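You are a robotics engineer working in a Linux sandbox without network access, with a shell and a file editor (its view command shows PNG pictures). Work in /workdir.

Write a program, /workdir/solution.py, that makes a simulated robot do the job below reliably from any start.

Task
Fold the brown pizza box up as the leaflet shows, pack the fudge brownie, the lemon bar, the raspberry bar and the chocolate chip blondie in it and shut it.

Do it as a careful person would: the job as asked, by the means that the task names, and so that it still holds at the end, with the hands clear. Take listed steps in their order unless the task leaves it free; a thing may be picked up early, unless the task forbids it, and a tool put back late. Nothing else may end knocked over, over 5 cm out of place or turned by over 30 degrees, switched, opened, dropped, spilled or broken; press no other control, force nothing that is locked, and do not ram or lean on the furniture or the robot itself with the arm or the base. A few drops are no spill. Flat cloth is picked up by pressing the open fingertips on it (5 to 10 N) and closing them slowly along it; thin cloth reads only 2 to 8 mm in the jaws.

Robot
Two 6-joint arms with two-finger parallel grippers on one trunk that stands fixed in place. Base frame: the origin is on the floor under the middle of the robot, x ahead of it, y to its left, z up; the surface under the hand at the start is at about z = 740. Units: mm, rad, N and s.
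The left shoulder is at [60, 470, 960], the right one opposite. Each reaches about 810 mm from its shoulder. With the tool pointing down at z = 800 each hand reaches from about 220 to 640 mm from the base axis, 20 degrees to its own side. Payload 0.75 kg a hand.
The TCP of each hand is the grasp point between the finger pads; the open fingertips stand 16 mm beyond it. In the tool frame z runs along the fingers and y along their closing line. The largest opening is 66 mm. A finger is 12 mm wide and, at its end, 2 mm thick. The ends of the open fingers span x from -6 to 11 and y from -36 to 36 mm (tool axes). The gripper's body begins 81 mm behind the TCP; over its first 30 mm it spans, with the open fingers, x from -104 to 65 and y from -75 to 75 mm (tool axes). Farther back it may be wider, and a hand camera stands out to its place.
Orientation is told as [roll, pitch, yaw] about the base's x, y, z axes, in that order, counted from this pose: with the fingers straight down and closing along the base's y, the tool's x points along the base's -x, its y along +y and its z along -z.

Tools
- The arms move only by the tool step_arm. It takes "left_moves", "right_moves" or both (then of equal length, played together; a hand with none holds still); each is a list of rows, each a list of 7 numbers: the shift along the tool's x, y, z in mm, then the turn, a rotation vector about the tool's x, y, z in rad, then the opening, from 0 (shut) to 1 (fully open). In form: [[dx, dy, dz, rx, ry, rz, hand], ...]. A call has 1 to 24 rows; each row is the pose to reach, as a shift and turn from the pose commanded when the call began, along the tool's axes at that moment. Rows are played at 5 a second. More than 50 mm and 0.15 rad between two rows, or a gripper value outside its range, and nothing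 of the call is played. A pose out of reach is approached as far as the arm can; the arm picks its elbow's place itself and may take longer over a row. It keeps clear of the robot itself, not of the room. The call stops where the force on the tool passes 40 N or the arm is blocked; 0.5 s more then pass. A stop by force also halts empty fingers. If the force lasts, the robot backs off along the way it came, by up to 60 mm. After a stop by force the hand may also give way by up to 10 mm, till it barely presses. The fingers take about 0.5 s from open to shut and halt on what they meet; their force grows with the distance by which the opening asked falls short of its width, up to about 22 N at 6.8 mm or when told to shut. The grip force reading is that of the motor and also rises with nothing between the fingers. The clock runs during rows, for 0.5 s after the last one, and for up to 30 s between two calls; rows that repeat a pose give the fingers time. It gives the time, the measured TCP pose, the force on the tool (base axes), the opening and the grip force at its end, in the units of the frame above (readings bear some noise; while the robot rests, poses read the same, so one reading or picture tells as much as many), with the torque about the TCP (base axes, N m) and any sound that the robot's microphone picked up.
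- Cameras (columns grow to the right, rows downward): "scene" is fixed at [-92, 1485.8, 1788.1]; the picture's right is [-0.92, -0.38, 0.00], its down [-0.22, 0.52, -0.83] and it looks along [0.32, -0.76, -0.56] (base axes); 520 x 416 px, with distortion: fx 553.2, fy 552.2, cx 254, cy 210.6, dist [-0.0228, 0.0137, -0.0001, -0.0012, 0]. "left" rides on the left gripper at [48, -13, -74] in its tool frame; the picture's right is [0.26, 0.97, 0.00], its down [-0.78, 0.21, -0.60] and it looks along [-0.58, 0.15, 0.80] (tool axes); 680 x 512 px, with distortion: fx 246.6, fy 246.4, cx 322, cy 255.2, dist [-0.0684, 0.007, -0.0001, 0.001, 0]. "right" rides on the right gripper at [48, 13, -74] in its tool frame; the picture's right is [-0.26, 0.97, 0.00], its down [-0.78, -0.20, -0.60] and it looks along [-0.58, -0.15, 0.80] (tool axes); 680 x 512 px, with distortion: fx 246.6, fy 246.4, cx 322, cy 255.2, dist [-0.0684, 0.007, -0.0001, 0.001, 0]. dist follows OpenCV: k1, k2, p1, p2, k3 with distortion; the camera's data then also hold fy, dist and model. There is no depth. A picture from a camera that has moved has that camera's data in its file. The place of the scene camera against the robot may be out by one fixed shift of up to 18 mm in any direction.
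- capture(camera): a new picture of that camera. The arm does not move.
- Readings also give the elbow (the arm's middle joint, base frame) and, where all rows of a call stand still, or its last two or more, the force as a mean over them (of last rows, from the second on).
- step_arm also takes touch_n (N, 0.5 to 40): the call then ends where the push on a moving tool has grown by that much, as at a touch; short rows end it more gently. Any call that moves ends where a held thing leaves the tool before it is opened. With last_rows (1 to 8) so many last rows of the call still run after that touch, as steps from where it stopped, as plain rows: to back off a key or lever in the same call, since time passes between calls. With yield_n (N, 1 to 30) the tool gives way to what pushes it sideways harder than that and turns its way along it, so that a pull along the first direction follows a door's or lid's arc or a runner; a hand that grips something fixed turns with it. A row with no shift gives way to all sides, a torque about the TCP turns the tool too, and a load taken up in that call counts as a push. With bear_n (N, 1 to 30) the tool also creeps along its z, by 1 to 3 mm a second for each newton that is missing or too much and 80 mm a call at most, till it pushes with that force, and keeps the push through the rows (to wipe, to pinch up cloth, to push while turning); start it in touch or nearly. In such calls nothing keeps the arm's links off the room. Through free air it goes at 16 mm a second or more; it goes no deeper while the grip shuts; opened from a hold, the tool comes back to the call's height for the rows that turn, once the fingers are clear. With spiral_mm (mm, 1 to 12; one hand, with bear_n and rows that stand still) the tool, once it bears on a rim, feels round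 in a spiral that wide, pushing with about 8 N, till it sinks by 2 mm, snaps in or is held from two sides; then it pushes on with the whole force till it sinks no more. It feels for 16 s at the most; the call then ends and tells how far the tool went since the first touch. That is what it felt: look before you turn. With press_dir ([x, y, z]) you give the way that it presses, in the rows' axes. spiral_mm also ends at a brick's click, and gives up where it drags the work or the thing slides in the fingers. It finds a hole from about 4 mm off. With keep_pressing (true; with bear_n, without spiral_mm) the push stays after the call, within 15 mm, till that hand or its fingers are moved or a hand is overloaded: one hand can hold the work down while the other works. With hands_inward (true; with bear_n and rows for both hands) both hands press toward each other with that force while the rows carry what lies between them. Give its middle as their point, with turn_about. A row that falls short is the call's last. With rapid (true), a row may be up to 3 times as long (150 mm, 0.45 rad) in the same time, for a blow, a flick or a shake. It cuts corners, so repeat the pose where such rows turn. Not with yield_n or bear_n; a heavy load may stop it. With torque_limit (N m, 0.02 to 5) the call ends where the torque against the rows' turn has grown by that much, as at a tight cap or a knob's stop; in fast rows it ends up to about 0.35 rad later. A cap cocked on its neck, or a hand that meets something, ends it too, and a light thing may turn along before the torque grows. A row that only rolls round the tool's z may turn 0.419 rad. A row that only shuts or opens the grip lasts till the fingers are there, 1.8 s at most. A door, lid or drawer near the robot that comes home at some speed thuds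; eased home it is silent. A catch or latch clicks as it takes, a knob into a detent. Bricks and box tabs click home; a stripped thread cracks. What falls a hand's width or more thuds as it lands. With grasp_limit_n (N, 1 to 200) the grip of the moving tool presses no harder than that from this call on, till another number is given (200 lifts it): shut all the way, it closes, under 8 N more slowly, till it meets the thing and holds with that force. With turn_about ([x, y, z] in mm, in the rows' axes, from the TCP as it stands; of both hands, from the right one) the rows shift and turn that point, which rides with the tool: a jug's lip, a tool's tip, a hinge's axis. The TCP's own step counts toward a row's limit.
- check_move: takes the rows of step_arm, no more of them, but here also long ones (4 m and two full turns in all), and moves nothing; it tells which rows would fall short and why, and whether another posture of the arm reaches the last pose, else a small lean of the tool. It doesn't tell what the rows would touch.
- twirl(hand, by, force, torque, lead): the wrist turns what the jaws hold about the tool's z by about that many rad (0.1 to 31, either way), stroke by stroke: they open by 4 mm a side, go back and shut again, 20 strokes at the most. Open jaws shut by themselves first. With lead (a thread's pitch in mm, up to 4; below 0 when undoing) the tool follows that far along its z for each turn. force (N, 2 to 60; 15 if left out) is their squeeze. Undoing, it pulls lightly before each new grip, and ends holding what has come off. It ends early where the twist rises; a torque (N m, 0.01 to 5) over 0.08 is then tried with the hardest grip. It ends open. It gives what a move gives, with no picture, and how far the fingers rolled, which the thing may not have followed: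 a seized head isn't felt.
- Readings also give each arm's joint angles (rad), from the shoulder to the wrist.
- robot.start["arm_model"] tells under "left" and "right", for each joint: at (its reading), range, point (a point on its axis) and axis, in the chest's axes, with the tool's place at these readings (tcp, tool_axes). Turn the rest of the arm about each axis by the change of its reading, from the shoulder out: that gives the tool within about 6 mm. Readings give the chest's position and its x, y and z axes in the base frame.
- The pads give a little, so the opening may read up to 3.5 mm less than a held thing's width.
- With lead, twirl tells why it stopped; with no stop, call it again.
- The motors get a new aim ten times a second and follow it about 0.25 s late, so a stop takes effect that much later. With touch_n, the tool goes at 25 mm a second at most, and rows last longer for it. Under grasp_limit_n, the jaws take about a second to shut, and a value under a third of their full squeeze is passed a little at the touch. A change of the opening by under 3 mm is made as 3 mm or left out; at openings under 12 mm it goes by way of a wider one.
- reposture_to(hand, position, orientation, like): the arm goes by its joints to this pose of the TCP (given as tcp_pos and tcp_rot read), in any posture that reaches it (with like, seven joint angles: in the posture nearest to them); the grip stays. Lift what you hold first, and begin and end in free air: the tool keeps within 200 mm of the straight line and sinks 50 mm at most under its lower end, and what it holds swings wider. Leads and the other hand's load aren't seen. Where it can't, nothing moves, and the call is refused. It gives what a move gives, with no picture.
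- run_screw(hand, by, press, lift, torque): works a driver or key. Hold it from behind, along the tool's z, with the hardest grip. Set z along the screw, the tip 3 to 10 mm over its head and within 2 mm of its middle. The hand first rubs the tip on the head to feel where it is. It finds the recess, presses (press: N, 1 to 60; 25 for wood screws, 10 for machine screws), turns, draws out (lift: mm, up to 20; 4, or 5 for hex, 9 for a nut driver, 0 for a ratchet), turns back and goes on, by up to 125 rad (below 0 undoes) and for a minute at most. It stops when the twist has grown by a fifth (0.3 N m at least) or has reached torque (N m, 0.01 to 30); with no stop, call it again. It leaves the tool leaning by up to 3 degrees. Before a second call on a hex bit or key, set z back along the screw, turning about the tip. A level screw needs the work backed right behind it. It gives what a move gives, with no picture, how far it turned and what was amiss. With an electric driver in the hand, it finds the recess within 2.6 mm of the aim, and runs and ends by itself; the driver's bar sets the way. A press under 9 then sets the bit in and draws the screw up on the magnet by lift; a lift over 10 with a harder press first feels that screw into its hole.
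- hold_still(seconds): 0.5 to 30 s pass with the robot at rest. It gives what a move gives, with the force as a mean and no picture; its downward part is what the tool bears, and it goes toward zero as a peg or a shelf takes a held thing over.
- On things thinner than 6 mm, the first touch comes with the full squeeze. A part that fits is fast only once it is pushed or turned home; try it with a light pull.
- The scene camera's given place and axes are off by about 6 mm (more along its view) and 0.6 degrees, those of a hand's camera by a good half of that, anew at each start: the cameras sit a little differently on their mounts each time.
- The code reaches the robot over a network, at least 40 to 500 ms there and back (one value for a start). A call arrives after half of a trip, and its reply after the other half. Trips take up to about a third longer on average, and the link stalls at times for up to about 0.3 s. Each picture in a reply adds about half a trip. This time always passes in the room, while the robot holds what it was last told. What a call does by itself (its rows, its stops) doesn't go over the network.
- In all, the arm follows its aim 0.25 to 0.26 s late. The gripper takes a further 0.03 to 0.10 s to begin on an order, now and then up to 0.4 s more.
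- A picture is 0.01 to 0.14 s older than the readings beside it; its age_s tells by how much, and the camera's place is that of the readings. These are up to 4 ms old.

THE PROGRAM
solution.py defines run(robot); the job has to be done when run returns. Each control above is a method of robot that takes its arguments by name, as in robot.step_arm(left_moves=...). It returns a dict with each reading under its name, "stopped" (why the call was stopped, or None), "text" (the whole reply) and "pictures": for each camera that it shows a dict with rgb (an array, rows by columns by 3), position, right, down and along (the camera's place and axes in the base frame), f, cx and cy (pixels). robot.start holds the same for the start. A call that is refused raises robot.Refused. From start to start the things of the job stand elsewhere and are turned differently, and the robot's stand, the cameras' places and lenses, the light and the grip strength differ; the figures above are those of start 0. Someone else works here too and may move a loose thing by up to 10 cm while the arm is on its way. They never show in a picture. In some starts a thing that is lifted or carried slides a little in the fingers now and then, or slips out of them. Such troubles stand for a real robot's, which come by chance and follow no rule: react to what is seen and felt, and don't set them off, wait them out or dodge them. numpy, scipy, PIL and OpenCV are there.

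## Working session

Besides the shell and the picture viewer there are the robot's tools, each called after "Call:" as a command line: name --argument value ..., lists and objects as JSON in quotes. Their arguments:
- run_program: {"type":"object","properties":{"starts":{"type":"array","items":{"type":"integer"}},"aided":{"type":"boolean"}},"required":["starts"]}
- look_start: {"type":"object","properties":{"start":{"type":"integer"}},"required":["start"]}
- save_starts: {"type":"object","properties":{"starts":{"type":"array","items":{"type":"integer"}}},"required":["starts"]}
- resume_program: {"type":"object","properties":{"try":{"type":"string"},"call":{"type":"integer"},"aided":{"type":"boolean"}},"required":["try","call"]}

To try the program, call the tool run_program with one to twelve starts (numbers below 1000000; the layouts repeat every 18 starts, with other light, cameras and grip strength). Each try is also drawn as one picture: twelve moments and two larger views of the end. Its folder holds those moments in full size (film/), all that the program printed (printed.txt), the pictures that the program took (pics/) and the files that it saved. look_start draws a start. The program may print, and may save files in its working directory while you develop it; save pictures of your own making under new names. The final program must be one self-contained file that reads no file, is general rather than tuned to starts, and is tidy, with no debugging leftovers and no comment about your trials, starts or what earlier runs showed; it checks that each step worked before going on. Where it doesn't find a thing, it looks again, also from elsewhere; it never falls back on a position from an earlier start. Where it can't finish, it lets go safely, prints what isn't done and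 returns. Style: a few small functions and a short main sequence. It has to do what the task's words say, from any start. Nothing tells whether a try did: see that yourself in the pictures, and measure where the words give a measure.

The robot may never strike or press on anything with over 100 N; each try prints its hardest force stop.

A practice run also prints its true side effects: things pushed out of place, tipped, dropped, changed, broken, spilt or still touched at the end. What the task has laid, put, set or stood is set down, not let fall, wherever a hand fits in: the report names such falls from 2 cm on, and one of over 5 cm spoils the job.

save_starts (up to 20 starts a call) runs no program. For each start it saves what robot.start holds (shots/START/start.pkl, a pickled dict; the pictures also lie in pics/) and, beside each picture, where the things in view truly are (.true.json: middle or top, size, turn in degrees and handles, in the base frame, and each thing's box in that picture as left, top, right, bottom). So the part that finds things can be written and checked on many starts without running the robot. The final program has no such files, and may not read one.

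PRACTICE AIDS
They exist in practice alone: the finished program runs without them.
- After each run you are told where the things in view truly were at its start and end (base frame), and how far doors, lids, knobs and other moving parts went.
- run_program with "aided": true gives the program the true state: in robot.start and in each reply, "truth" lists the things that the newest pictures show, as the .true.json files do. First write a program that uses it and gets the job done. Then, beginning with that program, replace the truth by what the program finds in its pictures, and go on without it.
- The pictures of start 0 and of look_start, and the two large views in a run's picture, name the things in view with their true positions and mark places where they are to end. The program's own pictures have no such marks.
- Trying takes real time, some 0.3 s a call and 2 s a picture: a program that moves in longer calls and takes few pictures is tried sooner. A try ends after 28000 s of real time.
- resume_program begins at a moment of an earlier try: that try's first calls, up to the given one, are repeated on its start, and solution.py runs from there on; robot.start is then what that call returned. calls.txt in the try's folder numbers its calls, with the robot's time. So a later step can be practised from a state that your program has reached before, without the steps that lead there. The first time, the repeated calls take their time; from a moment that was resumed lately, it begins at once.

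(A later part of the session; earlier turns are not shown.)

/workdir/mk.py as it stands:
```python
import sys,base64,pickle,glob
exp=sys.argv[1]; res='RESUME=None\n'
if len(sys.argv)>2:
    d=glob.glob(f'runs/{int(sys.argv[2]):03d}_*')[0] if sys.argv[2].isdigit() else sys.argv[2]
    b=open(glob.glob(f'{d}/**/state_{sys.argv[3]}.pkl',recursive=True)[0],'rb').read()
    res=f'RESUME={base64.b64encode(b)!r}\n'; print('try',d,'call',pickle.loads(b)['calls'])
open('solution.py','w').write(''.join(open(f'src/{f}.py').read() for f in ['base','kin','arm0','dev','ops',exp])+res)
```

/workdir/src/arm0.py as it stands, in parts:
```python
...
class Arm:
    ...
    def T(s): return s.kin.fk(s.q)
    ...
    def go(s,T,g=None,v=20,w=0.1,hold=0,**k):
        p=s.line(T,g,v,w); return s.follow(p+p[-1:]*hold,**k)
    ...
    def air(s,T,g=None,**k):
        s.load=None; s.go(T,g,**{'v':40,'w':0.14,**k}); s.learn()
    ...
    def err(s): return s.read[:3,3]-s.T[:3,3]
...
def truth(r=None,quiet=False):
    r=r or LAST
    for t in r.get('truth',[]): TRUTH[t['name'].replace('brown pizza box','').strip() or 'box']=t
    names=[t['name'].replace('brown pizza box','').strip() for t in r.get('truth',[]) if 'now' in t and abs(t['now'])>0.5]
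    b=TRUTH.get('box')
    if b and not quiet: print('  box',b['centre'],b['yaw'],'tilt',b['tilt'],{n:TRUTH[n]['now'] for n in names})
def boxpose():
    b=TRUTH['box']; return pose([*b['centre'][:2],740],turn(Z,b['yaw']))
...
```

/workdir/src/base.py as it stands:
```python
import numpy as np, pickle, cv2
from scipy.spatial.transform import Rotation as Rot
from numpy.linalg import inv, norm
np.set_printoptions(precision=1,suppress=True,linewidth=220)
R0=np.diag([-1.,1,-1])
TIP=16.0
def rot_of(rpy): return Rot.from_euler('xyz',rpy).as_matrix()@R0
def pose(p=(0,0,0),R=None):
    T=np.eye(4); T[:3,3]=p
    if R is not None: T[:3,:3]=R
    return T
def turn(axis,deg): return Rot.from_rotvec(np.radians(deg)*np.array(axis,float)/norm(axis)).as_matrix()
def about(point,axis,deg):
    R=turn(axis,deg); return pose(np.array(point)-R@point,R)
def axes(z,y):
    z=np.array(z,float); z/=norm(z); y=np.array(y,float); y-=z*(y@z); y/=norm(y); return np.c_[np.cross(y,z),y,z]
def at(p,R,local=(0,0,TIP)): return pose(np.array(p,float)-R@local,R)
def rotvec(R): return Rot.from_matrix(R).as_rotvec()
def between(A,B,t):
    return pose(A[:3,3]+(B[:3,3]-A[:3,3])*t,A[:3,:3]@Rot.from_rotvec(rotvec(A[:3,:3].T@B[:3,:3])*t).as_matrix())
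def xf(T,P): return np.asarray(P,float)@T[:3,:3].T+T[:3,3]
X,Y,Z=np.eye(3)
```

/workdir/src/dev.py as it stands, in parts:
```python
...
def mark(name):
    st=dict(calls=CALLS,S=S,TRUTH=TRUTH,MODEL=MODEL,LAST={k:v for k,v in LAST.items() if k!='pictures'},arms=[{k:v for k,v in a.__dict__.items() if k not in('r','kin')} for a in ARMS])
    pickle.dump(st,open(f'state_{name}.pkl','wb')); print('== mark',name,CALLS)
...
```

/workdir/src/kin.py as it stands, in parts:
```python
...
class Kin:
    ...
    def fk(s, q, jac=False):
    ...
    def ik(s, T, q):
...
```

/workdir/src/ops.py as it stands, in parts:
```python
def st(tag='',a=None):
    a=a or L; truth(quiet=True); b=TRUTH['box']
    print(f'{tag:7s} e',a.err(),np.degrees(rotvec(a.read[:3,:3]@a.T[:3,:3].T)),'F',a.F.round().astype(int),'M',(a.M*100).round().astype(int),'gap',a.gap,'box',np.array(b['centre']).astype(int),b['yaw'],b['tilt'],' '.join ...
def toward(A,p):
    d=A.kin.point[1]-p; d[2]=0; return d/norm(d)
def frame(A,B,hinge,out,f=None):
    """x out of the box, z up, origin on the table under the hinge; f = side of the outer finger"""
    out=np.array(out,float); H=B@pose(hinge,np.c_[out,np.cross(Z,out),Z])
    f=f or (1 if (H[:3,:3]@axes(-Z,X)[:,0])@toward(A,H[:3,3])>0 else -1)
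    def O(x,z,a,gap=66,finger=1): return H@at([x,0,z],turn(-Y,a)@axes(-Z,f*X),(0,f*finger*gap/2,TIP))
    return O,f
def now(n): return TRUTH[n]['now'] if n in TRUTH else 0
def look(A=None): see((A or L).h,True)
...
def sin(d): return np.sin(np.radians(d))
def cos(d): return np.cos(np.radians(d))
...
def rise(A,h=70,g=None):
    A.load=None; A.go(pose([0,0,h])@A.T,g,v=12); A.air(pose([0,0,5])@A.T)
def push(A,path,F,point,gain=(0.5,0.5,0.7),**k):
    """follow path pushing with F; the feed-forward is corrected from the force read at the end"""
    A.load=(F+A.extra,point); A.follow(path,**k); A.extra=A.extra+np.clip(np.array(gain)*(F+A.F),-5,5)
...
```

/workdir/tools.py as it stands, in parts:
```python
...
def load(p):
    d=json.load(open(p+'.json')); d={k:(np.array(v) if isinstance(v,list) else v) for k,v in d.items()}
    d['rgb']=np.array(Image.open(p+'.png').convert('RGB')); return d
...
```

```bash
cd /workdir && cat $(ls -d runs/* | tail -1)/printed.txt | head -14
```

```text
  box [458.0, 199.0, 741.0] 17.0 tilt 0 {}
>> left side 0.0
[-4.  4.  5.] [-2.  2. 14.] [ 6. -5. 24.] [-2.  4. 21.] [ 2. -1. 19.] [ 1. -1. 19.] [-0.  1. 21.] [-2.  1. 23.] [-2.  2. 22.]
shut-1.7 e [0.6 1.9 0.6] [-0.1 -0.2 -0.3] F [ 0 -2 22] M [ 15 -48  -1] gap 61.8 box [457 199 741] 17.0 0 
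tilt8   e [ 8.2  4.  -1.1] [-0.4 -1.3 -0.1] F [-1  2 19] M [ 17 -33  -2] gap 32.2 box [458 199 741] 17.0 0 
free    e [ 0. -0. -0.] [-0.  0. -0.] F [ 0  1 -2] M [ -7 -10  -2] gap 44.2 box [458 200 741] 17.0 0 
>> left side 0.1
[ 1. -1.  2.] [ 5. -6. 14.] [-1. -1. 19.] [-1.  2. 20.] [-0.  1. 21.] [ 0. -2. 20.] [ 0.  1. 21.] [-3.  2. 22.]
shut-2.1 e [ 1.3 -0.2  0.2] [-0.5 -0.4  0.1] F [ 2  0 20] M [ 21 -75   5] gap 61.8 box [458 200 741] 17.0 0 
tilt8   e [-2.9 -2.4  0. ] [-0.2 -0.7  0. ] F [-13   2  27] M [ 42 -76  17] gap 61.2 box [458 200 741] 17.0 0 ls=12
tilt25  e [10.9  2.7 -8.7] [-0.1 -3.   0.6] F [ 0  1 12] M [ -1 -11  -1] gap 10.3 box [457 200 741] 16.0 0 
free    e [ 0. -0.  0.] [-0.  0.  0.] F [-1  0 -3] M [-5 -5  5] gap 22.4 box [456 201 742] 16.0 0 
>> left side 0.0
[ 1. -1.  2.] [ 5. -5. 12.] [ 0.  0. 19.] [-3.  4. 22.] [ 2. -1. 20.] [-1.  2. 20.] [ 3. -3. 19.] [-5.  3. 26.]
```

```bash
cd /workdir && cat > src/e3.py <<'E'
def pinch2(A,B,name,hinge,out,W,N=22,Gs=(7,7),drag=0.4,f=None,step=3,ff=0.3,rows=2):
    O,f=frame(A,B,hinge,out,f); o=B[:3,:3]@out; ax=np.cross(o,Z); b=min(66-W-3,12); a=-4.5; g=min(66,W+b+3); x=g-b
    A.air(O(x,70,a,g),g=g/66,grasp_limit_n=Gs[0]); A.air(O(x,20,a,g)); A.air(O(x,6,a,g),v=5)
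    A.go(O(x,-1,a,g),v=4); A.extra=np.zeros(3); z=-0.5
    push(A,[(O(x,z,a,g),g/66)]*2,-0.6*N*Z,(0,f*20,TIP))
    for i in range(14):
        a+=0.4
        push(A,[(O(x,z,a,g),g/66)]*2,-N*Z,(0,0,TIP)); share=-(A.M@ax)/(0.033*A.F[2])
        if share>0.2 and A.F[2]>0.8*N: break
    a0=a; z=z+g*sin(-a)
    def rep(t):
        truth(quiet=True); H=inv(boxpose()@pose(hinge,np.c_[out,np.cross(Z,out),Z])); T=H@A.read; ar=np.degrees(np.arctan2(T[0,2],-T[2,2])); tip=xf(T,(0,f*A.gap/2,TIP)); th=now(name); ti=xf(T,(0,-f*A.gap/2,TIP))
        print(f'{t:6s} a {ar:5.1f} th {th:5.1f} ov {1.35+W*sin(th)+1.35*cos(th)-tip[2]:4.1f} inner {ti[[0,2]]} gap {A.gap} Fin {A.F@o:5.1f} Fz {A.F[2]:5.1f} grip {LAST[A.h+"_grasp_force"]}')
    print('>>',name,N,Gs,drag,ff); rep('land')
    push(A,[(O(-b,z,a0,g,-1),0.15)]*7,-N*Z,(0,0,TIP)); rep('shut')
    x=-b
    for i,a1 in enumerate(np.arange(1,47,step)):
        t=np.linspace(0,1,rows+1)[1:]; d=A.gap; dx=drag*step
        push(A,[(O(x-dx*u,z,a+(a1-a)*u,d,-1),0.15) for u in t],-N*Z-ff*N*o,(0,-30*f,TIP),(0,0,0.7),grasp_limit_n=float(np.interp(a1,[5,20],Gs))); rep(f'{a1}'); a=a1; x-=dx
        if A.gap<W-8: break
    rise(A,70,min(1,(A.gap+12)/66)); st('free',A)
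def main():
    R.air(at([330,-300,1000],axes(-Z,Y)))
    for name,h,o,k in [('left side',[-91.4,0,0],-X,dict(N=25,Gs=(7,15),step=4)),('right side',[91.4,60,0],X,dict(N=25,Gs=(7,3),step=4))]:
        O,f=frame(L,boxpose(),h,o); L.air(O(10,90,0,0),g=1); look()
        pinch2(L,boxpose(),name,h,np.array(o),53,**k)
    mark('p')
E
python mk.py e3
```

```text
(no output)
```

Call:
run_program --starts '[0]' --aided true

```text
start 0: the program ran to its end; ended at 54 s after 40 calls; force stops 0; side effects: none; picture: runs/039_start0/film.png
truly, at the start (base frame, mm): brown pizza box middle [458.0, 199.0, 741.0], turned 17.0 degrees; fudge brownie middle [595.0, -283.0, 754.0], turned 74.0 degrees; brown pizza box inside top [457.0, 201.0, 743.0], turned 17.0 degrees; lemon bar middle [619.0, -213.0, 754.0], turned 72.0 degrees; raspberry bar middle [491.0, -247.0, 754.0], turned 70.0 degrees; chocolate chip blondie middle [515.0, -177.0, 754.0], turned 68.0 degrees; brown pizza box left front ear middle [380.0, 48.0, 741.0], turned to -0.0 degrees (shut 90.0, open 0.0); brown pizza box left side middle [345.0, 165.0, 741.0], turned to 0.0 degrees (shut 90.0, open 0.0); brown pizza box front wall middle [493.0, 81.0, 741.0], turned to -0.0 degrees (shut 90.0, open 0.0); brown pizza box left back ear middle [309.0, 282.0, 741.0], turned to 0.0 degrees (shut 90.0, open 0.0); brown pizza box wall top middle [502.0, 52.0, 741.0], turned to -0.0 degrees (shut 90.0, open 0.0); brown pizza box inner wall middle [510.0, 24.0, 741.0], turned to -0.0 degrees (shut 90.0, open 0.0); air vent middle [360.0, -395.0, 751.0], turned -90.0 degrees; bottle collar middle [450.0, -395.0, 752.0], turned -90.0 degrees; small baking sheet middle [555.0, -230.0, 746.0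], turned 71.0 degrees; brown pizza box back wall middle [422.0, 317.0, 741.0], turned to -0.0 degrees (shut 90.0, open 0.0)
truly, at the end (base frame, mm): brown pizza box middle [452.0, 200.0, 742.0], turned 18.0 degrees; fudge brownie middle [595.0, -283.0, 754.0], turned 74.0 degrees; brown pizza box inside top [451.0, 201.0, 743.0], turned 18.0 degrees; lemon bar middle [619.0, -213.0, 754.0], turned 72.0 degrees; raspberry bar middle [491.0, -247.0, 754.0], turned 70.0 degrees; chocolate chip blondie middle [515.0, -177.0, 754.0], turned 68.0 degrees; brown pizza box right side middle [564.0, 236.0, 744.0], turned to 4.4 degrees (shut 90.0, open 0.0); brown pizza box right back ear middle [526.0, 353.0, 744.0], turned to 0.0 degrees (shut 90.0, open 0.0); brown pizza box back wall middle [413.0, 317.0, 741.0], turned to -0.0 degrees (shut 90.0, open 0.0); brown pizza box right front ear middle [602.0, 120.0, 744.0], turned to 0.0 degrees (shut 90.0, open 0.0); brown pizza box right lid wing middle [478.0, 466.0, 742.0], turned to 0.0 degrees (shut 90.0, open 0.0); brown pizza box front wall middle [490.0, 82.0, 742.0], turned to 0.1 degrees (shut 90.0, open 0.0); box leaflet middle [746.0, 147.0, 873.0], turned -92.0 degrees; brown pizza box lid middle [377.0, 429.0, 741.0], turned to 0.0 degrees (shut 90.0, open 0.0); brown pizza box wall top middle [499.0, 54.0, 742.0], turned to 0.0 degrees (shut 90.0, open 0.0); brown pizza box left side middle [339.0, 163.0, 742.0], turned to 0.1 degrees (shut 90.0, open 0.0)
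truly, parts that move: brown pizza box left front ear turns from 90 (shut) to 0 (open) degrees: -0 at the start, -0 to 0.1 on the way, 0.1 at the end; brown pizza box left side turns from 90 (shut) to 0 (open) degrees: 0 at the start, 0 to 11.2 on the way, 0.1 at the end; brown pizza box front wall turns from 90 (shut) to 0 (open) degrees: -0 at the start, -0 to 0.1 on the way, 0.1 at the end; brown pizza box left back ear turns from 90 (shut) to 0 (open) degrees: 0 at the start, 0 to 0 on the way, 0 at the end; brown pizza box wall top turns from 90 (shut) to 0 (open) degrees: -0 at the start, -0 to -0 on the way, 0 at the end; brown pizza box inner wall turns from 90 (shut) to 0 (open) degrees: -0 at the start, -0 to -0 on the way, 0 at the end; brown pizza box back wall turns from 90 (shut) to 0 (open) degrees: -0 at the start, -0 to -0 on the way, -0 at the end; brown pizza box right side turns from 90 (shut) to 0 (open) degrees: 0 at the start, 0 to 21.1 on the way, 4.4 at the end
  box [458.0, 199.0, 741.0] 17.0 tilt 0 {}
>> left side 25 (7, 15) 0.4 0.3
land   a  -2.3 th   0.0 ov  3.4 inner [-9.8  1.9] gap 65.6 Fin   0.6 Fz  25.7 grip 0.1
shut   a  -2.4 th   0.0 ov  3.2 inner [-9.6  2.1] gap 62.1 Fin  -1.2 Fz  25.4 grip 6.2
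1      a   0.4 th   3.3 ov  3.1 inner [-9.6  2.2] gap 61.8 Fin  11.2 Fz  26.7 grip 5.8
5      a   4.2 th   7.6 ov  3.1 inner [-9.4  2.1] gap 61.4 Fin  11.9 Fz  25.6 grip 6.2
9      a   7.9 th  11.2 ov  2.2 inner [-9.1  2.5] gap 60.4 Fin  11.4 Fz  28.1 grip 8.8
13     a  10.6 th   0.0 ov -7.5 inner [-7.5  3. ] gap 39.0 Fin   4.9 Fz  20.8 grip 0.0
free    e [ 0. -0.  0.] [-0.  0. -0.] F [-1  1 -2] M [-7 -7  0] gap 50.9 box [469 202 742] 17.0 0 
>> right side 25 (7, 3) 0.4 0.3
land   a  -2.8 th   0.0 ov  3.0 inner [-9.3  2.9] gap 65.2 Fin   6.3 Fz  23.2 grip 0.0
shut   a  -2.7 th   0.0 ov  3.0 inner [-8.8  2.6] gap 62.1 Fin  -1.6 Fz  28.0 grip 6.3
1      a   1.2 th   4.7 ov  2.8 inner [-8.6  3. ] gap 61.9 Fin  12.8 Fz  21.0 grip 5.0
5      a   4.9 th   9.0 ov  2.8 inner [-9.1  2.9] gap 61.6 Fin  13.7 Fz  23.4 grip 6.1
9      a   8.4 th  12.9 ov  2.4 inner [-8.7  3.2] gap 61.4 Fin  13.9 Fz  24.1 grip 5.8
13     a  11.8 th  16.7 ov  2.5 inner [-8.9  2.9] gap 61.0 Fin  13.6 Fz  24.8 grip 4.5
17     a  15.7 th  21.1 ov  2.4 inner [-9.   2.9] gap 60.7 Fin  13.5 Fz  26.6 grip 4.1
21     a  18.7 th   4.4 ov -6.0 inner [-9.1  2.7] gap 31.2 Fin  -4.4 Fz  26.1 grip 0.0
free    e [ 0. -0. -0.] [-0.  0. -0.] F [-1  0 -2] M [-3 -9  0] gap 43.2 box [452 200 742] 18.0 0 rs=4
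== mark p 40
```

```bash
cd /workdir && cat $(ls -d runs/* | tail -1)/printed.txt | head -8
```

```text
  box [458.0, 199.0, 741.0] 17.0 tilt 0 {}
>> left side 25 (7, 15) 0.4 0.3
land   a  -2.3 th   0.0 ov  3.4 inner [-9.8  1.9] gap 65.6 Fin   0.6 Fz  25.7 grip 0.1
shut   a  -2.4 th   0.0 ov  3.2 inner [-9.6  2.1] gap 62.1 Fin  -1.2 Fz  25.4 grip 6.2
1      a   0.4 th   3.3 ov  3.1 inner [-9.6  2.2] gap 61.8 Fin  11.2 Fz  26.7 grip 5.8
5      a   4.2 th   7.6 ov  3.1 inner [-9.4  2.1] gap 61.4 Fin  11.9 Fz  25.6 grip 6.2
9      a   7.9 th  11.2 ov  2.2 inner [-9.1  2.5] gap 60.4 Fin  11.4 Fz  28.1 grip 8.8
13     a  10.6 th   0.0 ov -7.5 inner [-7.5  3. ] gap 39.0 Fin   4.9 Fz  20.8 grip 0.0
```

```bash
cd /workdir
cat > src/e3.py <<'E'
def pinch2(A,B,name,hinge,out,W,N=22,G=7,drag=0.3,f=None,ff=0.2,yaw=0,pitch=22,a1=4):
    O0,f=frame(A,B,hinge,out,f); o=B[:3,:3]@out; ax=np.cross(o,Z); b=min(66-W-3,12); a=-4.5; g=min(66,W+b+3); x=g-b; sg=np.sign(pitch)
    def O(x,z,a,g,fin=1,p=0): return O0(x,z,a,g,fin)@about((0,0,TIP),Z,-f*sg*yaw)@about((-6*sg,0,TIP),Y,p)
    A.air(O(x,70,a,g),g=g/66,grasp_limit_n=G); A.air(O(x,20,a,g)); A.air(O(x,6,a,g),v=5)
    A.go(O(x,-1,a,g),v=4); A.extra=np.zeros(3); z=-0.5
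    push(A,[(O(x,z,a,g),g/66)]*2,-0.6*N*Z,(0,f*20,TIP))
    for i in range(14):
        a+=0.4
        push(A,[(O(x,z,a,g),g/66)]*2,-N*Z,(0,0,TIP)); share=-(A.M@ax)/(0.033*A.F[2])
        if share>0.2 and A.F[2]>0.8*N: break
    a0=a; z=z+g*sin(-a)
    def rep(t):
        truth(quiet=True); H=inv(boxpose()@pose(hinge,np.c_[out,np.cross(Z,out),Z])); T=H@A.read; ar=np.degrees(np.arctan2(T[0,2],-T[2,2])); tip=xf(T,[(6*sg,f*A.gap/2,TIP),(-6*sg,f*A.gap/2,TIP)]); th=now(name); ti=xf(T,(-6*sg,-f*A.gap/2,TIP))
        print(f'{t:6s} a {ar:5.1f} th {th:5.1f} ovA,B {1.35+W*sin(th)+1.35*cos(th)-tip[:,2]} inner {ti} gap {A.gap} Fin {A.F@o:5.1f} Fz {A.F[2]:5.1f}')
    print('>>',name,N,G,yaw,pitch)
    push(A,[(O(-b,z,a0,g,-1),0.15)]*7,-N*Z,(0,0,TIP)); rep('shut')
    x=-b; p=0
    for a2,p2 in [(a1,0),(a1,pitch/2),(a1,pitch),(12,pitch),(20,pitch),(30,pitch),(45,pitch)]:
        t=np.linspace(0,1,5)[1:]; d=A.gap; dx=drag*(a2-a)
        push(A,[(O(x-dx*u,z,a+(a2-a)*u,d,-1,p+(p2-p)*u),0.15) for u in t],-N*Z-ff*N*o,(0,-30*f,TIP),(0,0,0.7)); rep(f'{a2},{p2:.0f}'); a=a2; p=p2; x-=dx
        if A.gap<W-8: break
    rise(A,70,min(1,(A.gap+12)/66)); st('free',A)
def main():
    R.air(at([330,-300,1000],axes(-Z,Y)))
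    for name,h,o,W,k in [('left side',[-91.4,0,0],-X,53,dict(yaw=0,pitch=22)),('right side',[91.4,60,0],X,53,dict(yaw=4,pitch=22)),('left lid wing',[-85.6,240,0],-X,45,dict(yaw=0,pitch=-22)),('right lid wing',[85.6,240,0],X,45,dict(yaw=4,pitch=-22))]:
        O,f=frame(L,boxpose(),h,o); L.air(O(10,90,0,0),g=1); look()
        try: pinch2(L,boxpose(),name,h,np.array(o),W,**k)
        except RuntimeError as e: print(e); L.q=L.qr.copy(); rise(L,70,1)
    mark('p')
E
python mk.py e3
```

```text
(no output)
```

Call:
run_program --starts '[0]' --aided true

```text
start 0: the program ran to its end; ended at 102 s after 71 calls; force stops 3, the hardest at 66 N; side effects: none; picture: runs/040_start0/film.png
truly, at the start (base frame, mm): brown pizza box middle [458.0, 199.0, 741.0], turned 17.0 degrees; fudge brownie middle [595.0, -283.0, 754.0], turned 74.0 degrees; brown pizza box inside top [457.0, 201.0, 743.0], turned 17.0 degrees; lemon bar middle [619.0, -213.0, 754.0], turned 72.0 degrees; raspberry bar middle [491.0, -247.0, 754.0], turned 70.0 degrees; chocolate chip blondie middle [515.0, -177.0, 754.0], turned 68.0 degrees; brown pizza box left front ear middle [380.0, 48.0, 741.0], turned to -0.0 degrees (shut 90.0, open 0.0); brown pizza box left side middle [345.0, 165.0, 741.0], turned to 0.0 degrees (shut 90.0, open 0.0); brown pizza box front wall middle [493.0, 81.0, 741.0], turned to -0.0 degrees (shut 90.0, open 0.0); brown pizza box left back ear middle [309.0, 282.0, 741.0], turned to 0.0 degrees (shut 90.0, open 0.0); brown pizza box wall top middle [502.0, 52.0, 741.0], turned to -0.0 degrees (shut 90.0, open 0.0); brown pizza box inner wall middle [510.0, 24.0, 741.0], turned to -0.0 degrees (shut 90.0, open 0.0); air vent middle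 [360.0, -395.0, 751.0], turned -90.0 degrees; bottle collar middle [450.0, -395.0, 752.0], turned -90.0 degrees; small baking sheet middle [555.0, -230.0, 746.0], turned 71.0 degrees; brown pizza box back wall middle [422.0, 317.0, 741.0], turned to -0.0 degrees (shut 90.0, open 0.0)
truly, at the end (base frame, mm): brown pizza box middle [470.0, 198.0, 742.0], turned 19.0 degrees; fudge brownie middle [595.0, -283.0, 754.0], turned 74.0 degrees; brown pizza box inside top [469.0, 200.0, 743.0], turned 19.0 degrees; lemon bar middle [619.0, -213.0, 754.0], turned 72.0 degrees; raspberry bar middle [491.0, -247.0, 754.0], turned 70.0 degrees; chocolate chip blondie middle [515.0, -177.0, 754.0], turned 68.0 degrees; brown pizza box right lid wing middle [494.0, 465.0, 742.0], turned to 0.2 degrees (shut 90.0, open 0.0); brown pizza box lid middle [393.0, 427.0, 741.0], turned to 0.0 degrees (shut 90.0, open 0.0); brown pizza box right back ear middle [543.0, 352.0, 742.0], turned to 0.3 degrees (shut 90.0, open 0.0); brown pizza box lid flap middle [357.0, 535.0, 742.0], turned to 0.1 degrees (shut 90.0, open 0.0); brown pizza box back wall middle [431.0, 315.0, 742.0], turned to -0.0 degrees (shut 90.0, open 0.0); brown pizza box left lid wing middle [290.0, 396.0, 742.0], turned to 0.4 degrees (shut 90.0, open 0.0); shoe basket middle [500.0, 675.0, 762.0], turned -90.0 degrees; baby shoe middle [316.0, 630.0, 761.0], turned -96.0 degrees; brown pizza box left back ear middle [319.0, 277.0, 742.0], turned to 0.1 degrees (shut 90.0, open 0.0); brown pizza box right side middle [582.0, 236.0, 742.0], turned to 0.1 degrees (shut 90.0, open 0.0)
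truly, parts that move: brown pizza box left front ear turns from 90 (shut) to 0 (open) degrees: -0 at the start, -0 to -0 on the way, 0 at the end; brown pizza box left side turns from 90 (shut) to 0 (open) degrees: 0 at the start, 0 to 13.9 on the way, 0.1 at the end; brown pizza box front wall turns from 90 (shut) to 0 (open) degrees: -0 at the start, -0 to 0.1 on the way, 0.1 at the end; brown pizza box left back ear turns from 90 (shut) to 0 (open) degrees: 0 at the start, 0 to 0.1 on the way, 0.1 at the end; brown pizza box wall top turns from 90 (shut) to 0 (open) degrees: -0 at the start, -0 to -0 on the way, -0 at the end; brown pizza box inner wall turns from 90 (shut) to 0 (open) degrees: -0 at the start, -0 to -0 on the way, -0 at the end; brown pizza box back wall turns from 90 (shut) to 0 (open) degrees: -0 at the start, -0.1 to 0.1 on the way, -0 at the end; brown pizza box right side turns from 90 (shut) to 0 (open) degrees: 0 at the start, 0 to 8.9 on the way, 0.1 at the end
.8 Fz  25.6
4,11   a   3.3 th   6.6 ovA,B [2.1 4.1] inner [-9.6  9.2  1.2] gap 61.7 Fin  10.5 Fz  27.4
4,22   a   2.9 th   5.9 ovA,B [0.8 4.8] inner [-8.7  8.9  0.3] gap 61.2 Fin   8.9 Fz  23.3
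12,22  a   9.8 th  13.9 ovA,B [0.4 4.4] inner [-7.7  7.9  0.5] gap 60.3 Fin  10.1 Fz  23.1
20,22  a  16.7 th   0.1 ovA,B [-13.5  -9.8] inner [-6.9  8.6  1.6] gap 37.0 Fin   2.2 Fz  17.3
free    e [ 0. -0. -0.] [-0. -0. -0.] F [-1  0 -2] M [ -9 -10  -2] gap 49.4 box [470 199 742] 18.0 0 
>> right side 22 7 4 22
shut   a  -2.4 th   0.2 ovA,B [2.7 2.6] inner [-8.4 -8.1  2.9] gap 62.8 Fin  -0.3 Fz  21.8
4,0    a   5.1 th   8.9 ovA,B [2.5 2.3] inner [-8.6 -8.   3.2] gap 62.1 Fin   9.2 Fz  17.1
4,11   a   3.1 th   0.1 ovA,B [-3.6 -1.5] inner [-8.7 -7.5  1.4] gap 46.1 Fin -12.0 Fz  34.9
4,22   a   2.8 th   0.1 ovA,B [-3.4  0.7] inner [-8.2 -8.   0.3] gap 26.1 Fin -10.9 Fz  29.4
free    e [ 0. -0. -0.] [-0. -0. -0.] F [ 0  2 -2] M [-8 -9 -3] gap 37.8 box [473 196 742] 18.0 0 
>> left lid wing 22 7 0 -22
shut   a  -2.3 th   0.2 ovA,B [2.6 2.6] inner [-11.5  -6.5   2.5] gap 56.0 Fin  -3.0 Fz  16.5
4,0    a   3.6 th   7.6 ovA,B [2.9 2.9] inner [-11.9  -6.4   2.3] gap 55.5 Fin  16.4 Fz  35.4
   ! ['stopped in row 2 (left hand): the force on the tool passed its limit at 44 N (the readings are from after the stop); the commanded pose is now the measured one']
4,-11  a   3.8 th   0.2 ovA,B [-4.4 -4.3] inner [-7.1 -8.2  3.6] gap 52.7 Fin   2.3 Fz   0.2
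4,-22  a   1.6 th   0.2 ovA,B [-5.4 -1.3] inner [-9.2 -5.6  3.5] gap 25.5 Fin   0.3 Fz  27.0
   ! ['stopped in row 2 (left hand): the force on the tool passed its limit at 66 N (the readings are from after the stop); the commanded pose is now the measured one']
free    e [ 0. -0.  0.] [-0. -0. -0.] F [ 0  1 -3] M [ 4 -3 -1] gap 37.7 box [474 200 742] 18.0 0 
>> right lid wing 22 7 4 -22
shut   a  -2.4 th   0.6 ovA,B [3.  3.1] inner [-10.2   8.4   2.5] gap 57.8 Fin   0.6 Fz  20.5
4,0    a   5.1 th  10.4 ovA,B [3. 3.] inner [-11.3   9.5   2.7] gap 57.3 Fin  10.2 Fz  17.8
4,-11  a   3.3 th   0.2 ovA,B [-5.3 -3.2] inner [-10.4   9.1   3. ] gap 42.8 Fin  -4.3 Fz  25.1
   ! ['stopped in row 4 (left hand): the force on the tool passed its limit at 44 N (the readings are from after the stop); the commanded pose is now the measured one']
4,-22  a   2.3 th   0.2 ovA,B [-7.2 -2.9] inner [-9.3  8.9  4.1] gap 25.0 Fin  -2.4 Fz   6.2
free    e [ 0. -0. -0.] [ 0.  0. -0.] F [-2 -1 -3] M [  6 -11   3] gap 36.9 box [470 198 742] 19.0 0 
== mark p 71
```

```bash
cd /workdir && cat $(ls -d runs/* | tail -1)/printed.txt | head -14
```

```text
  box [458.0, 199.0, 741.0] 17.0 tilt 0 {}
>> left side 22 7 0 22
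shut   a  -2.3 th   0.1 ovA,B [3.1 3. ] inner [-10.3   7.9   2.3] gap 62.5 Fin  -1.9 Fz  19.7
4,0    a   3.6 th   7.1 ovA,B [2.9 2.8] inner [-10.4   8.2   2.5] gap 62.1 Fin   8.8 Fz  25.6
4,11   a   3.3 th   6.6 ovA,B [2.1 4.1] inner [-9.6  9.2  1.2] gap 61.7 Fin  10.5 Fz  27.4
4,22   a   2.9 th   5.9 ovA,B [0.8 4.8] inner [-8.7  8.9  0.3] gap 61.2 Fin   8.9 Fz  23.3
12,22  a   9.8 th  13.9 ovA,B [0.4 4.4] inner [-7.7  7.9  0.5] gap 60.3 Fin  10.1 Fz  23.1
20,22  a  16.7 th   0.1 ovA,B [-13.5  -9.8] inner [-6.9  8.6  1.6] gap 37.0 Fin   2.2 Fz  17.3
free    e [ 0. -0. -0.] [-0. -0. -0.] F [-1  0 -2] M [ -9 -10  -2] gap 49.4 box [470 199 742] 18.0 0 
>> right side 22 7 4 22
shut   a  -2.4 th   0.2 ovA,B [2.7 2.6] inner [-8.4 -8.1  2.9] gap 62.8 Fin  -0.3 Fz  21.8
4,0    a   5.1 th   8.9 ovA,B [2.5 2.3] inner [-8.6 -8.   3.2] gap 62.1 Fin   9.2 Fz  17.1
4,11   a   3.1 th   0.1 ovA,B [-3.6 -1.5] inner [-8.7 -7.5  1.4] gap 46.1 Fin -12.0 Fz  34.9
4,22   a   2.8 th   0.1 ovA,B [-3.4  0.7] inner [-8.2 -8.   0.3] gap 26.1 Fin -10.9 Fz  29.4
```

```bash
cd /workdir
cat > src/e4.py <<'E'
DATA=[]
def rec(A,tag):
    qc=A.kin.ik(A.cmd,A.q)[0]; DATA.append(dict(tag=tag,qc=qc,q=A.qr.copy(),qd=A.q.copy(),F=A.F.copy(),M=A.M.copy(),lean=A.lean.copy(),stopped=LAST['stopped'],joints=LAST[A.h+'_joint angles']))
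def main():
    R.air(at([330,-300,1000],axes(-Z,Y)))
    B=boxpose(); rng=np.random.default_rng(1)
    for loc in [(-30,0),(40,230),(60,-50)]:
        p=xf(B,[*loc,0]); d=toward(L,p); R1=axes(-Z,np.cross(-Z,d))
        L.air(at(p+[0,0,70],R1),g=0); 
        for i in range(8):
            L.go(at(p+[0,0,70]+rng.normal(size=3)*12,turn(rng.normal(size=3),12)@R1)); rec(L,'air')
        L.air(at(p+[0,0,40],R1)); z=40
        while z>-40:
            z-=5; L.go(at(p+[0,0,z],R1),v=5)
            if L.err()[2]>2.5: break
        p=xf(L.read,(0,0,TIP)); L.extra=np.zeros(3)
        for N in (6,12,18):
            L.load=(-N*Z,(0,0,TIP)); L.go(at(p,R1),hold=1); rec(L,'press')
            for i in range(8):
                ax=rng.normal(size=3); 
                for s in (1,-1)[:1]:
                    L.go(at(p,turn(ax,s*12)@R1),w=0.05); rec(L,f'c{N}')
        rise(L)
    pickle.dump((DATA,MODEL),open('data.pkl','wb'))
E
python mk.py e4
```

```text
(no output)
```

Call:
run_program --starts '[0,1,10]' --aided true

```text
start 0: the program crashed; ended at 173 s after 103 calls; force stops 0; side effects: none; picture: runs/041_start0/film.png
truly, at the start (base frame, mm): brown pizza box middle [458.0, 199.0, 741.0], turned 17.0 degrees; fudge brownie middle [595.0, -283.0, 754.0], turned 74.0 degrees; brown pizza box inside top [457.0, 201.0, 743.0], turned 17.0 degrees; lemon bar middle [619.0, -213.0, 754.0], turned 72.0 degrees; raspberry bar middle [491.0, -247.0, 754.0], turned 70.0 degrees; chocolate chip blondie middle [515.0, -177.0, 754.0], turned 68.0 degrees; brown pizza box left front ear middle [380.0, 48.0, 741.0], turned to -0.0 degrees (shut 90.0, open 0.0); brown pizza box left side middle [345.0, 165.0, 741.0], turned to 0.0 degrees (shut 90.0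, open 0.0); brown pizza box front wall middle [493.0, 81.0, 741.0], turned to -0.0 degrees (shut 90.0, open 0.0); brown pizza box left back ear middle [309.0, 282.0, 741.0], turned to 0.0 degrees (shut 90.0, open 0.0); brown pizza box wall top middle [502.0, 52.0, 741.0], turned to -0.0 degrees (shut 90.0, open 0.0); brown pizza box inner wall middle [510.0, 24.0, 741.0], turned to -0.0 degrees (shut 90.0, open 0.0); air vent middle [360.0, -395.0, 751.0], turned -90.0 degrees; bottle collar middle [450.0, -395.0, 752.0], turned -90.0 degrees; small baking sheet middle [555.0, -230.0, 746.0], turned 71.0 degrees; brown pizza box back wall middle [422.0, 317.0, 741.0], turned to -0.0 degrees (shut 90.0, open 0.0)
truly, at the end (base frame, mm): brown pizza box middle [453.0, 200.0, 742.0], turned 17.0 degrees; fudge brownie middle [595.0, -283.0, 754.0], turned 74.0 degrees; brown pizza box inside top [453.0, 202.0, 743.0], turned 17.0 degrees; lemon bar middle [619.0, -213.0, 754.0], turned 72.0 degrees; raspberry bar middle [491.0, -247.0, 754.0], turned 70.0 degrees; chocolate chip blondie middle [515.0, -177.0, 754.0], turned 68.0 degrees; brown pizza box right side middle [566.0, 235.0, 742.0], turned to 0.0 degrees (shut 90.0, open 0.0); brown pizza box front wall middle [489.0, 82.0, 742.0], turned to 0.0 degrees (shut 90.0, open 0.0); brown pizza box right front ear middle [602.0, 117.0, 742.0], turned to 0.0 degrees (shut 90.0, open 0.0); brown pizza box wall top middle [498.0, 54.0, 742.0], turned to -0.0 degrees (shut 90.0, open 0.0); brown pizza box inner wall middle [507.0, 25.0, 742.0], turned to -0.0 degrees (shut 90.0, open 0.0); brown pizza box left side middle [340.0, 165.0, 742.0], turned to 0.0 degrees (shut 90.0, open 0.0); brown pizza box back wall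 middle [417.0, 318.0, 742.0], turned to -0.0 degrees (shut 90.0, open 0.0); brown pizza box right back ear middle [530.0, 352.0, 742.0], turned to 0.0 degrees (shut 90.0, open 0.0); brown pizza box left front ear middle [376.0, 48.0, 742.0], turned to 0.0 degrees (shut 90.0, open 0.0); box leaflet middle [746.0, 147.0, 873.0], turned -92.0 degrees
truly, parts that move: brown pizza box left front ear turns from 90 (shut) to 0 (open) degrees: -0 at the start, -0 to -0 on the way, 0 at the end; brown pizza box left side turns from 90 (shut) to 0 (open) degrees: 0 at the start, 0 to 0 on the way, 0 at the end; brown pizza box front wall turns from 90 (shut) to 0 (open) degrees: -0 at the start, -0 to -0 on the way, 0 at the end; brown pizza box left back ear turns from 90 (shut) to 0 (open) degrees: 0 at the start, 0 to 0 on the way, 0 at the end; brown pizza box wall top turns from 90 (shut) to 0 (open) degrees: -0 at the start, -0 to -0 on the way, -0 at the end; brown pizza box inner wall turns from 90 (shut) to 0 (open) degrees: -0 at the start, -0 to -0 on the way, -0 at the end; brown pizza box back wall turns from 90 (shut) to 0 (open) degrees: -0 at the start, -0 to -0 on the way, -0 at the end; brown pizza box right side turns from 90 (shut) to 0 (open) degrees: 0 at the start, 0 to 0 on the way, 0 at the end
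  box [458.0, 199.0, 741.0] 17.0 tilt 0 {}
Traceback (most recent call last):
  File "solution.py", line 154, in run
    main()
    ~~~~^^
  File "solution.py", line 234, in main
    L.go(at(p+[0,0,70]+rng.normal(size=3)*12,turn(rng.normal(size=3),12)@R1)); rec(L,'air')
    ~~~~^^^^^^^^^^^^^^^^^^^^^^^^^^^^^^^^^^^^^^^^^^^^^^^^^^^^^^^^^^^^^^^^^^^^^
  File "solution.py", line 89, in go
    p=s.line(T,g,v,w); return s.follow(p+p[-1:]*hold,**k)
                              ~~~~~~~~^^^^^^^^^^^^^^^^^^^
  File "solution.py", line 87, in follow
    def follow(s,path,**k): return play({s:path},**k)
                                   ~~~~^^^^^^^^^^^^^^
  File "solution.py", line 103, in play
    A={a:a.aims(p) for a,p in paths.items()}; n=max(map(len,A.values()))
         ~~~~~~^^^
  File "solution.py", line 79, in aims
    if e>0.5: raise RuntimeError(f'{s.h} unreachable {T[:3,3]} {e} {q}')
              ^^^^^^^^^^^^^^^^^^^^^^^^^^^^^^^^^^^^^^^^^^^^^^^^^^^^^^^^^^
RuntimeError: left unreachable [542.7 166.3 804.4] 99.0200660260073 [ 0.6  1.2  0.  -0.   2.  -0.1]

start 1: the program ran to its end; ended at 274 s after 142 calls; force stops 0; side effects: none; picture: runs/041_start1/film.png
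truly, at the start (base frame, mm): brown pizza box middle [425.0, 276.0, 741.0], turned -5.0 degrees; fudge brownie middle [373.0, -20.0, 754.0], turned -100.0 degrees; brown pizza box inside top [425.0, 277.0, 743.0], turned -5.0 degrees; lemon bar middle [356.0, -93.0, 754.0], turned -102.0 degrees; raspberry bar middle [480.0, -45.0, 754.0], turned -104.0 degrees; chocolate chip blondie middle [463.0, -118.0, 754.0], turned -106.0 degrees; small baking sheet middle [418.0, -69.0, 746.0], turned -103.0 degrees; brown pizza box inner wall middle [408.0, 94.0, 741.0], turned to -0.0 degrees (shut 90.0, open 0.0); brown pizza box left front ear middle [296.0, 165.0, 741.0], turned to -0.0 degrees (shut 90.0, open 0.0); brown pizza box wall top middle [410.0, 123.0, 741.0], turned to -0.0 degrees (shut 90.0, open 0.0); brown pizza box front wall middle [413.0, 153.0, 741.0], turned to -0.0 degrees (shut 90.0, open 0.0); brown pizza box left side middle [307.0, 287.0, 741.0], turned to 0.0 degrees (shut 90.0, open 0.0); air vent middle [360.0, -295.0, 751.0], turned -90.0 degrees; brown pizza box right front ear middle [531.0, 142.0, 741.0], turned to -0.0 degrees (shut 90.0, open 0.0); bottle collar middle [450.0, -295.0, 752.0], turned -90.0 degrees; brown pizza box left back ear middle [319.0, 409.0, 741.0], turned to 0.0 degrees (shut 90.0, open 0.0)
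truly, at the end (base frame, mm): brown pizza box middle [415.0, 277.0, 742.0], turned -6.0 degrees; fudge brownie middle [373.0, -20.0, 754.0], turned -100.0 degrees; brown pizza box inside top [415.0, 279.0, 743.0], turned -6.0 degrees; lemon bar middle [356.0, -93.0, 754.0], turned -102.0 degrees; raspberry bar middle [480.0, -45.0, 754.0], turned -104.0 degrees; chocolate chip blondie middle [463.0, -118.0, 754.0], turned -106.0 degrees; brown pizza box right side middle [533.0, 265.0, 742.0], turned to 0.0 degrees (shut 90.0, open 0.0); brown pizza box right front ear middle [520.0, 143.0, 742.0], turned to 0.0 degrees (shut 90.0, open 0.0); brown pizza box front wall middle [402.0, 155.0, 742.0], turned to 0.0 degrees (shut 90.0, open 0.0); brown pizza box wall top middle [399.0, 125.0, 742.0], turned to -0.0 degrees (shut 90.0, open 0.0); brown pizza box inner wall middle [396.0, 96.0, 742.0], turned to -0.0 degrees (shut 90.0, open 0.0); brown pizza box right back ear middle [545.0, 387.0, 742.0], turned to 0.0 degrees (shut 90.0, open 0.0); brown pizza box back wall middle [428.0, 400.0, 742.0], turned to -0.0 degrees (shut 90.0, open 0.0); box leaflet middle [685.0, 289.0, 873.0], turned -90.0 degrees; brown pizza box left side middle [298.0, 289.0, 742.0], turned to 0.0 degrees (shut 90.0, open 0.0); brown pizza box left front ear middle [285.0, 168.0, 742.0], turned to 0.0 degrees (shut 90.0, open 0.0)
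truly, parts that move: brown pizza box inner wall turns from 90 (shut) to 0 (open) degrees: -0 at the start, -0 to -0 on the way, -0 at the end; brown pizza box left front ear turns from 90 (shut) to 0 (open) degrees: -0 at the start, -0 to -0 on the way, 0 at the end; brown pizza box wall top turns from 90 (shut) to 0 (open) degrees: -0 at the start, -0 to -0 on the way, -0 at the end; brown pizza box front wall turns from 90 (shut) to 0 (open) degrees: -0 at the start, -0 to -0 on the way, 0 at the end; brown pizza box left side turns from 90 (shut) to 0 (open) degrees: 0 at the start, 0 to 0 on the way, 0 at the end; brown pizza box right front ear turns from 90 (shut) to 0 (open) degrees: -0 at the start, -0 to -0 on the way, 0 at the end; brown pizza box left back ear turns from 90 (shut) to 0 (open) degrees: 0 at the start, 0 to 0 on the way, 0 at the end; brown pizza box back wall turns from 90 (shut) to 0 (open) degrees: -0 at the start, -0 to -0 on the way, -0 at the end
  box [425.0, 276.0, 741.0] -5.0 tilt 0 {}

start 10: the program ran to its end; ended at 232 s after 136 calls; force stops 0; side effects: none; picture: runs/041_start10/film.png
truly, at the start (base frame, mm): brown pizza box middle [411.0, 228.0, 741.0], turned -10.0 degrees; fudge brownie middle [350.0, -124.0, 754.0], turned -99.0 degrees; brown pizza box inside top [411.0, 229.0, 743.0], turned -10.0 degrees; lemon bar middle [335.0, -197.0, 754.0], turned -101.0 degrees; raspberry bar middle [458.0, -146.0, 754.0], turned -103.0 degrees; chocolate chip blondie middle [442.0, -219.0, 754.0], turned -105.0 degrees; travel cap middle [535.0, -360.0, 761.0], turned -90.0 degrees; bottle collar middle [450.0, -345.0, 752.0], turned -90.0 degrees; training bottle middle [435.0, -440.0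, 789.0], turned -90.0 degrees; air vent middle [360.0, -345.0, 751.0], turned -90.0 degrees; small baking sheet middle [396.0, -172.0, 746.0], turned -102.0 degrees; name band middle [535.0, -455.0, 749.0], turned -90.0 degrees; bottle nipple middle [350.0, -430.0, 758.0], turned -90.0 degrees; handle ring middle [275.0, -400.0, 757.0], turned -90.0 degrees; brown pizza box left front ear middle [273.0, 128.0, 741.0], turned to -0.0 degrees (shut 90.0, open 0.0); brown pizza box front wall middle [389.0, 106.0, 741.0], turned to -0.0 degrees (shut 90.0, open 0.0)
truly, at the end (base frame, mm): brown pizza box middle [404.0, 227.0, 742.0], turned -10.0 degrees; fudge brownie middle [350.0, -124.0, 754.0], turned -99.0 degrees; brown pizza box inside top [404.0, 229.0, 743.0], turned -10.0 degrees; lemon bar middle [335.0, -197.0, 754.0], turned -101.0 degrees; raspberry bar middle [458.0, -146.0, 754.0], turned -103.0 degrees; chocolate chip blondie middle [442.0, -219.0, 754.0], turned -105.0 degrees; brown pizza box right side middle [520.0, 207.0, 742.0], turned to 0.0 degrees (shut 90.0, open 0.0); brown pizza box right front ear middle [499.0, 86.0, 742.0], turned to 0.0 degrees (shut 90.0, open 0.0); brown pizza box front wall middle [382.0, 106.0, 742.0], turned to 0.0 degrees (shut 90.0, open 0.0); brown pizza box wall top middle [377.0, 77.0, 742.0], turned to -0.0 degrees (shut 90.0, open 0.0); brown pizza box inner wall middle [372.0, 48.0, 742.0], turned to -0.0 degrees (shut 90.0, open 0.0); brown pizza box right back ear middle [542.0, 327.0, 742.0], turned to 0.0 degrees (shut 90.0, open 0.0); brown pizza box back wall middle [425.0, 349.0, 742.0], turned to 0.0 degrees (shut 90.0, open 0.0); brown pizza box left side middle [288.0, 248.0, 742.0], turned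 to 0.0 degrees (shut 90.0, open 0.0); brown pizza box left front ear middle [266.0, 127.0, 742.0], turned to 0.0 degrees (shut 90.0, open 0.0); brown pizza box left back ear middle [309.0, 369.0, 742.0], turned to 0.0 degrees (shut 90.0, open 0.0)
truly, parts that move: brown pizza box left front ear turns from 90 (shut) to 0 (open) degrees: -0 at the start, -0 to -0 on the way, 0 at the end; brown pizza box front wall turns from 90 (shut) to 0 (open) degrees: -0 at the start, -0 to -0 on the way, 0 at the end; brown pizza box wall top turns from 90 (shut) to 0 (open) degrees: -0 at the start, -0 to -0 on the way, -0 at the end; brown pizza box left side turns from 90 (shut) to 0 (open) degrees: 0 at the start, 0 to 0 on the way, 0 at the end; brown pizza box back wall turns from 90 (shut) to 0 (open) degrees: -0 at the start, -0 to -0 on the way, 0 at the end; brown pizza box right side turns from 90 (shut) to 0 (open) degrees: 0 at the start, 0 to 0 on the way, 0 at the end; brown pizza box left back ear turns from 90 (shut) to 0 (open) degrees: 0 at the start, 0 to 0 on the way, 0 at the end; brown pizza box inner wall turns from 90 (shut) to 0 (open) degrees: -0 at the start, -0 to -0 on the way, -0 at the end
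  box [411.0, 228.0, 741.0] -10.0 tilt 0 {}
```

```bash
cd /workdir && cat off.py; cat > t6.py <<'E'
import sys
exec(open('src/base.py').read()); exec(open('src/kin.py').read())
np.set_printoptions(precision=2,linewidth=200)
for d in sys.argv[1:]:
    D,MODEL=pickle.load(open(d+'/data.pkl','rb')); k=Kin(MODEL['left'],np.array([0,0,960.]))
    print(d,len(D))
    rows=[]
    for a,b in zip(D,D[1:]):
        T,J=k.fk(b['q'],True); tau=J[:3].T@b['F']/1000+J[3:].T@b['M']
        rows.append(np.r_[b['tag']=='air',b['q']-a['q'],(b['qc']-b['q'])*1000,tau,b['F'],np.hypot(*(T[:2,3]-[60,470]))])
    A=np.array(rows); air=A[:,0]>0; dq=A[:,1:7]; e=A[:,7:13]; tau=A[:,13:19]; F=A[:,19:22]; rad=A[:,22]
    print('air F mean',F[air].mean(0),'sd',F[air].std(0))
    for j in range(6):
        m=np.abs(dq[:,j])>0.004; s=np.sign(dq[:,j]); one=np.ones(len(s)); u=rad/450-1
        Xm=np.c_[one,s,tau[:,j],s*tau[:,j],u,s*u][m]; c=np.linalg.lstsq(Xm,e[m,j],rcond=None)[0]; r=e[m,j]-Xm@c
        Xa=np.c_[one,s][m&air]; ca=np.linalg.lstsq(Xa,tau[m&air,j],rcond=None)[0]
        print(f'j{j+1} n{m.sum()} [c,band,1/K,band/tau,u,band*u]',c,'res %.2f'%r.std(),'air tau c,band',ca,'sd %.2f'%(tau[m&air,j]-Xa@ca).std(),'tau range',tau[:,j].min().round(1),tau[:,j].max().round(1))
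E
python t6.py runs/041_start1 runs/041_start10
```

```text
exec(open('/workdir/src/base.py').read()); exec(open('/workdir/src/kin.py').read())
ST=pickle.load(open('/workdir/shots/0/start.pkl','rb'))
KIN={h:Kin(ST['arm_model'][h],np.array([0,0,960.])) for h in('left','right')}
runs/041_start1 105
air F mean [-1.04 -0.04 -0.27] sd [4.02 1.97 0.94]
j1 n103 [c,band,1/K,band/tau,u,band*u] [-0.9   2.52 -4.12 -1.02  0.55 -2.12] res 1.94 air tau c,band [ 0.14 -0.11] sd 0.22 tau range -1.0 1.2
j2 n100 [c,band,1/K,band/tau,u,band*u] [-14.96  16.32  -5.41   0.77 -13.08  11.79] res 9.81 air tau c,band [0.19 0.17] sd 0.30 tau range -9.6 0.9
j3 n101 [c,band,1/K,band/tau,u,band*u] [-3.7   6.03 -2.92 -0.08 -0.82 -3.75] res 3.74 air tau c,band [-0.07 -1.37] sd 0.35 tau range -5.9 1.7
j4 n104 [c,band,1/K,band/tau,u,band*u] [ -4.26   4.7  -12.26  -1.66   8.09  -3.09] res 5.91 air tau c,band [0.06 0.03] sd 0.10 tau range -0.7 0.6
j5 n104 [c,band,1/K,band/tau,u,band*u] [ 1.68  6.93 -2.83 -3.13 -3.47 -4.44] res 5.18 air tau c,band [-0.07  0.77] sd 0.30 tau range -1.8 3.0
j6 n104 [c,band,1/K,band/tau,u,band*u] [  2.27   5.19 -46.87  -9.83 -10.01  -2.74] res 5.86 air tau c,band [-0.  0.] sd 0.02 tau range -0.1 0.1
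runs/041_start10 105
air F mean [-0.83  0.29 -0.36] sd [4.01 2.52 0.95]
j1 n103 [c,band,1/K,band/tau,u,band*u] [-1.07  2.18 -4.88  0.28 -6.36  0.79] res 1.81 air tau c,band [-0.05  0.04] sd 0.17 tau range -0.6 1.1
j2 n103 [c,band,1/K,band/tau,u,band*u] [-12.34  19.51  -5.33   0.97 -10.36  34.39] res 7.45 air tau c,band [0.26 0.23] sd 0.32 tau range -8.3 1.0
j3 n104 [c,band,1/K,band/tau,u,band*u] [ -4.42   6.28  -2.6    0.7  -23.84  -5.87] res 3.64 air tau c,band [ 0.05 -1.44] sd 0.31 tau range -6.1 2.0
j4 n103 [c,band,1/K,band/tau,u,band*u] [ -3.25   4.76 -10.76  -4.75  14.52   0.55] res 5.05 air tau c,band [ 0.   -0.02] sd 0.06 tau range -0.5 0.7
j5 n104 [c,band,1/K,band/tau,u,band*u] [-1.26  6.86 -3.25 -0.52 15.96 10.53] res 4.69 air tau c,band [-0.02  0.86] sd 0.27 tau range -1.9 2.9
j6 n104 [c,band,1/K,band/tau,u,band*u] [  3.13   5.42 -25.82 -27.78 -18.63  -2.83] res 5.53 air tau c,band [-0. -0.] sd 0.02 tau range -0.1 0.1
```

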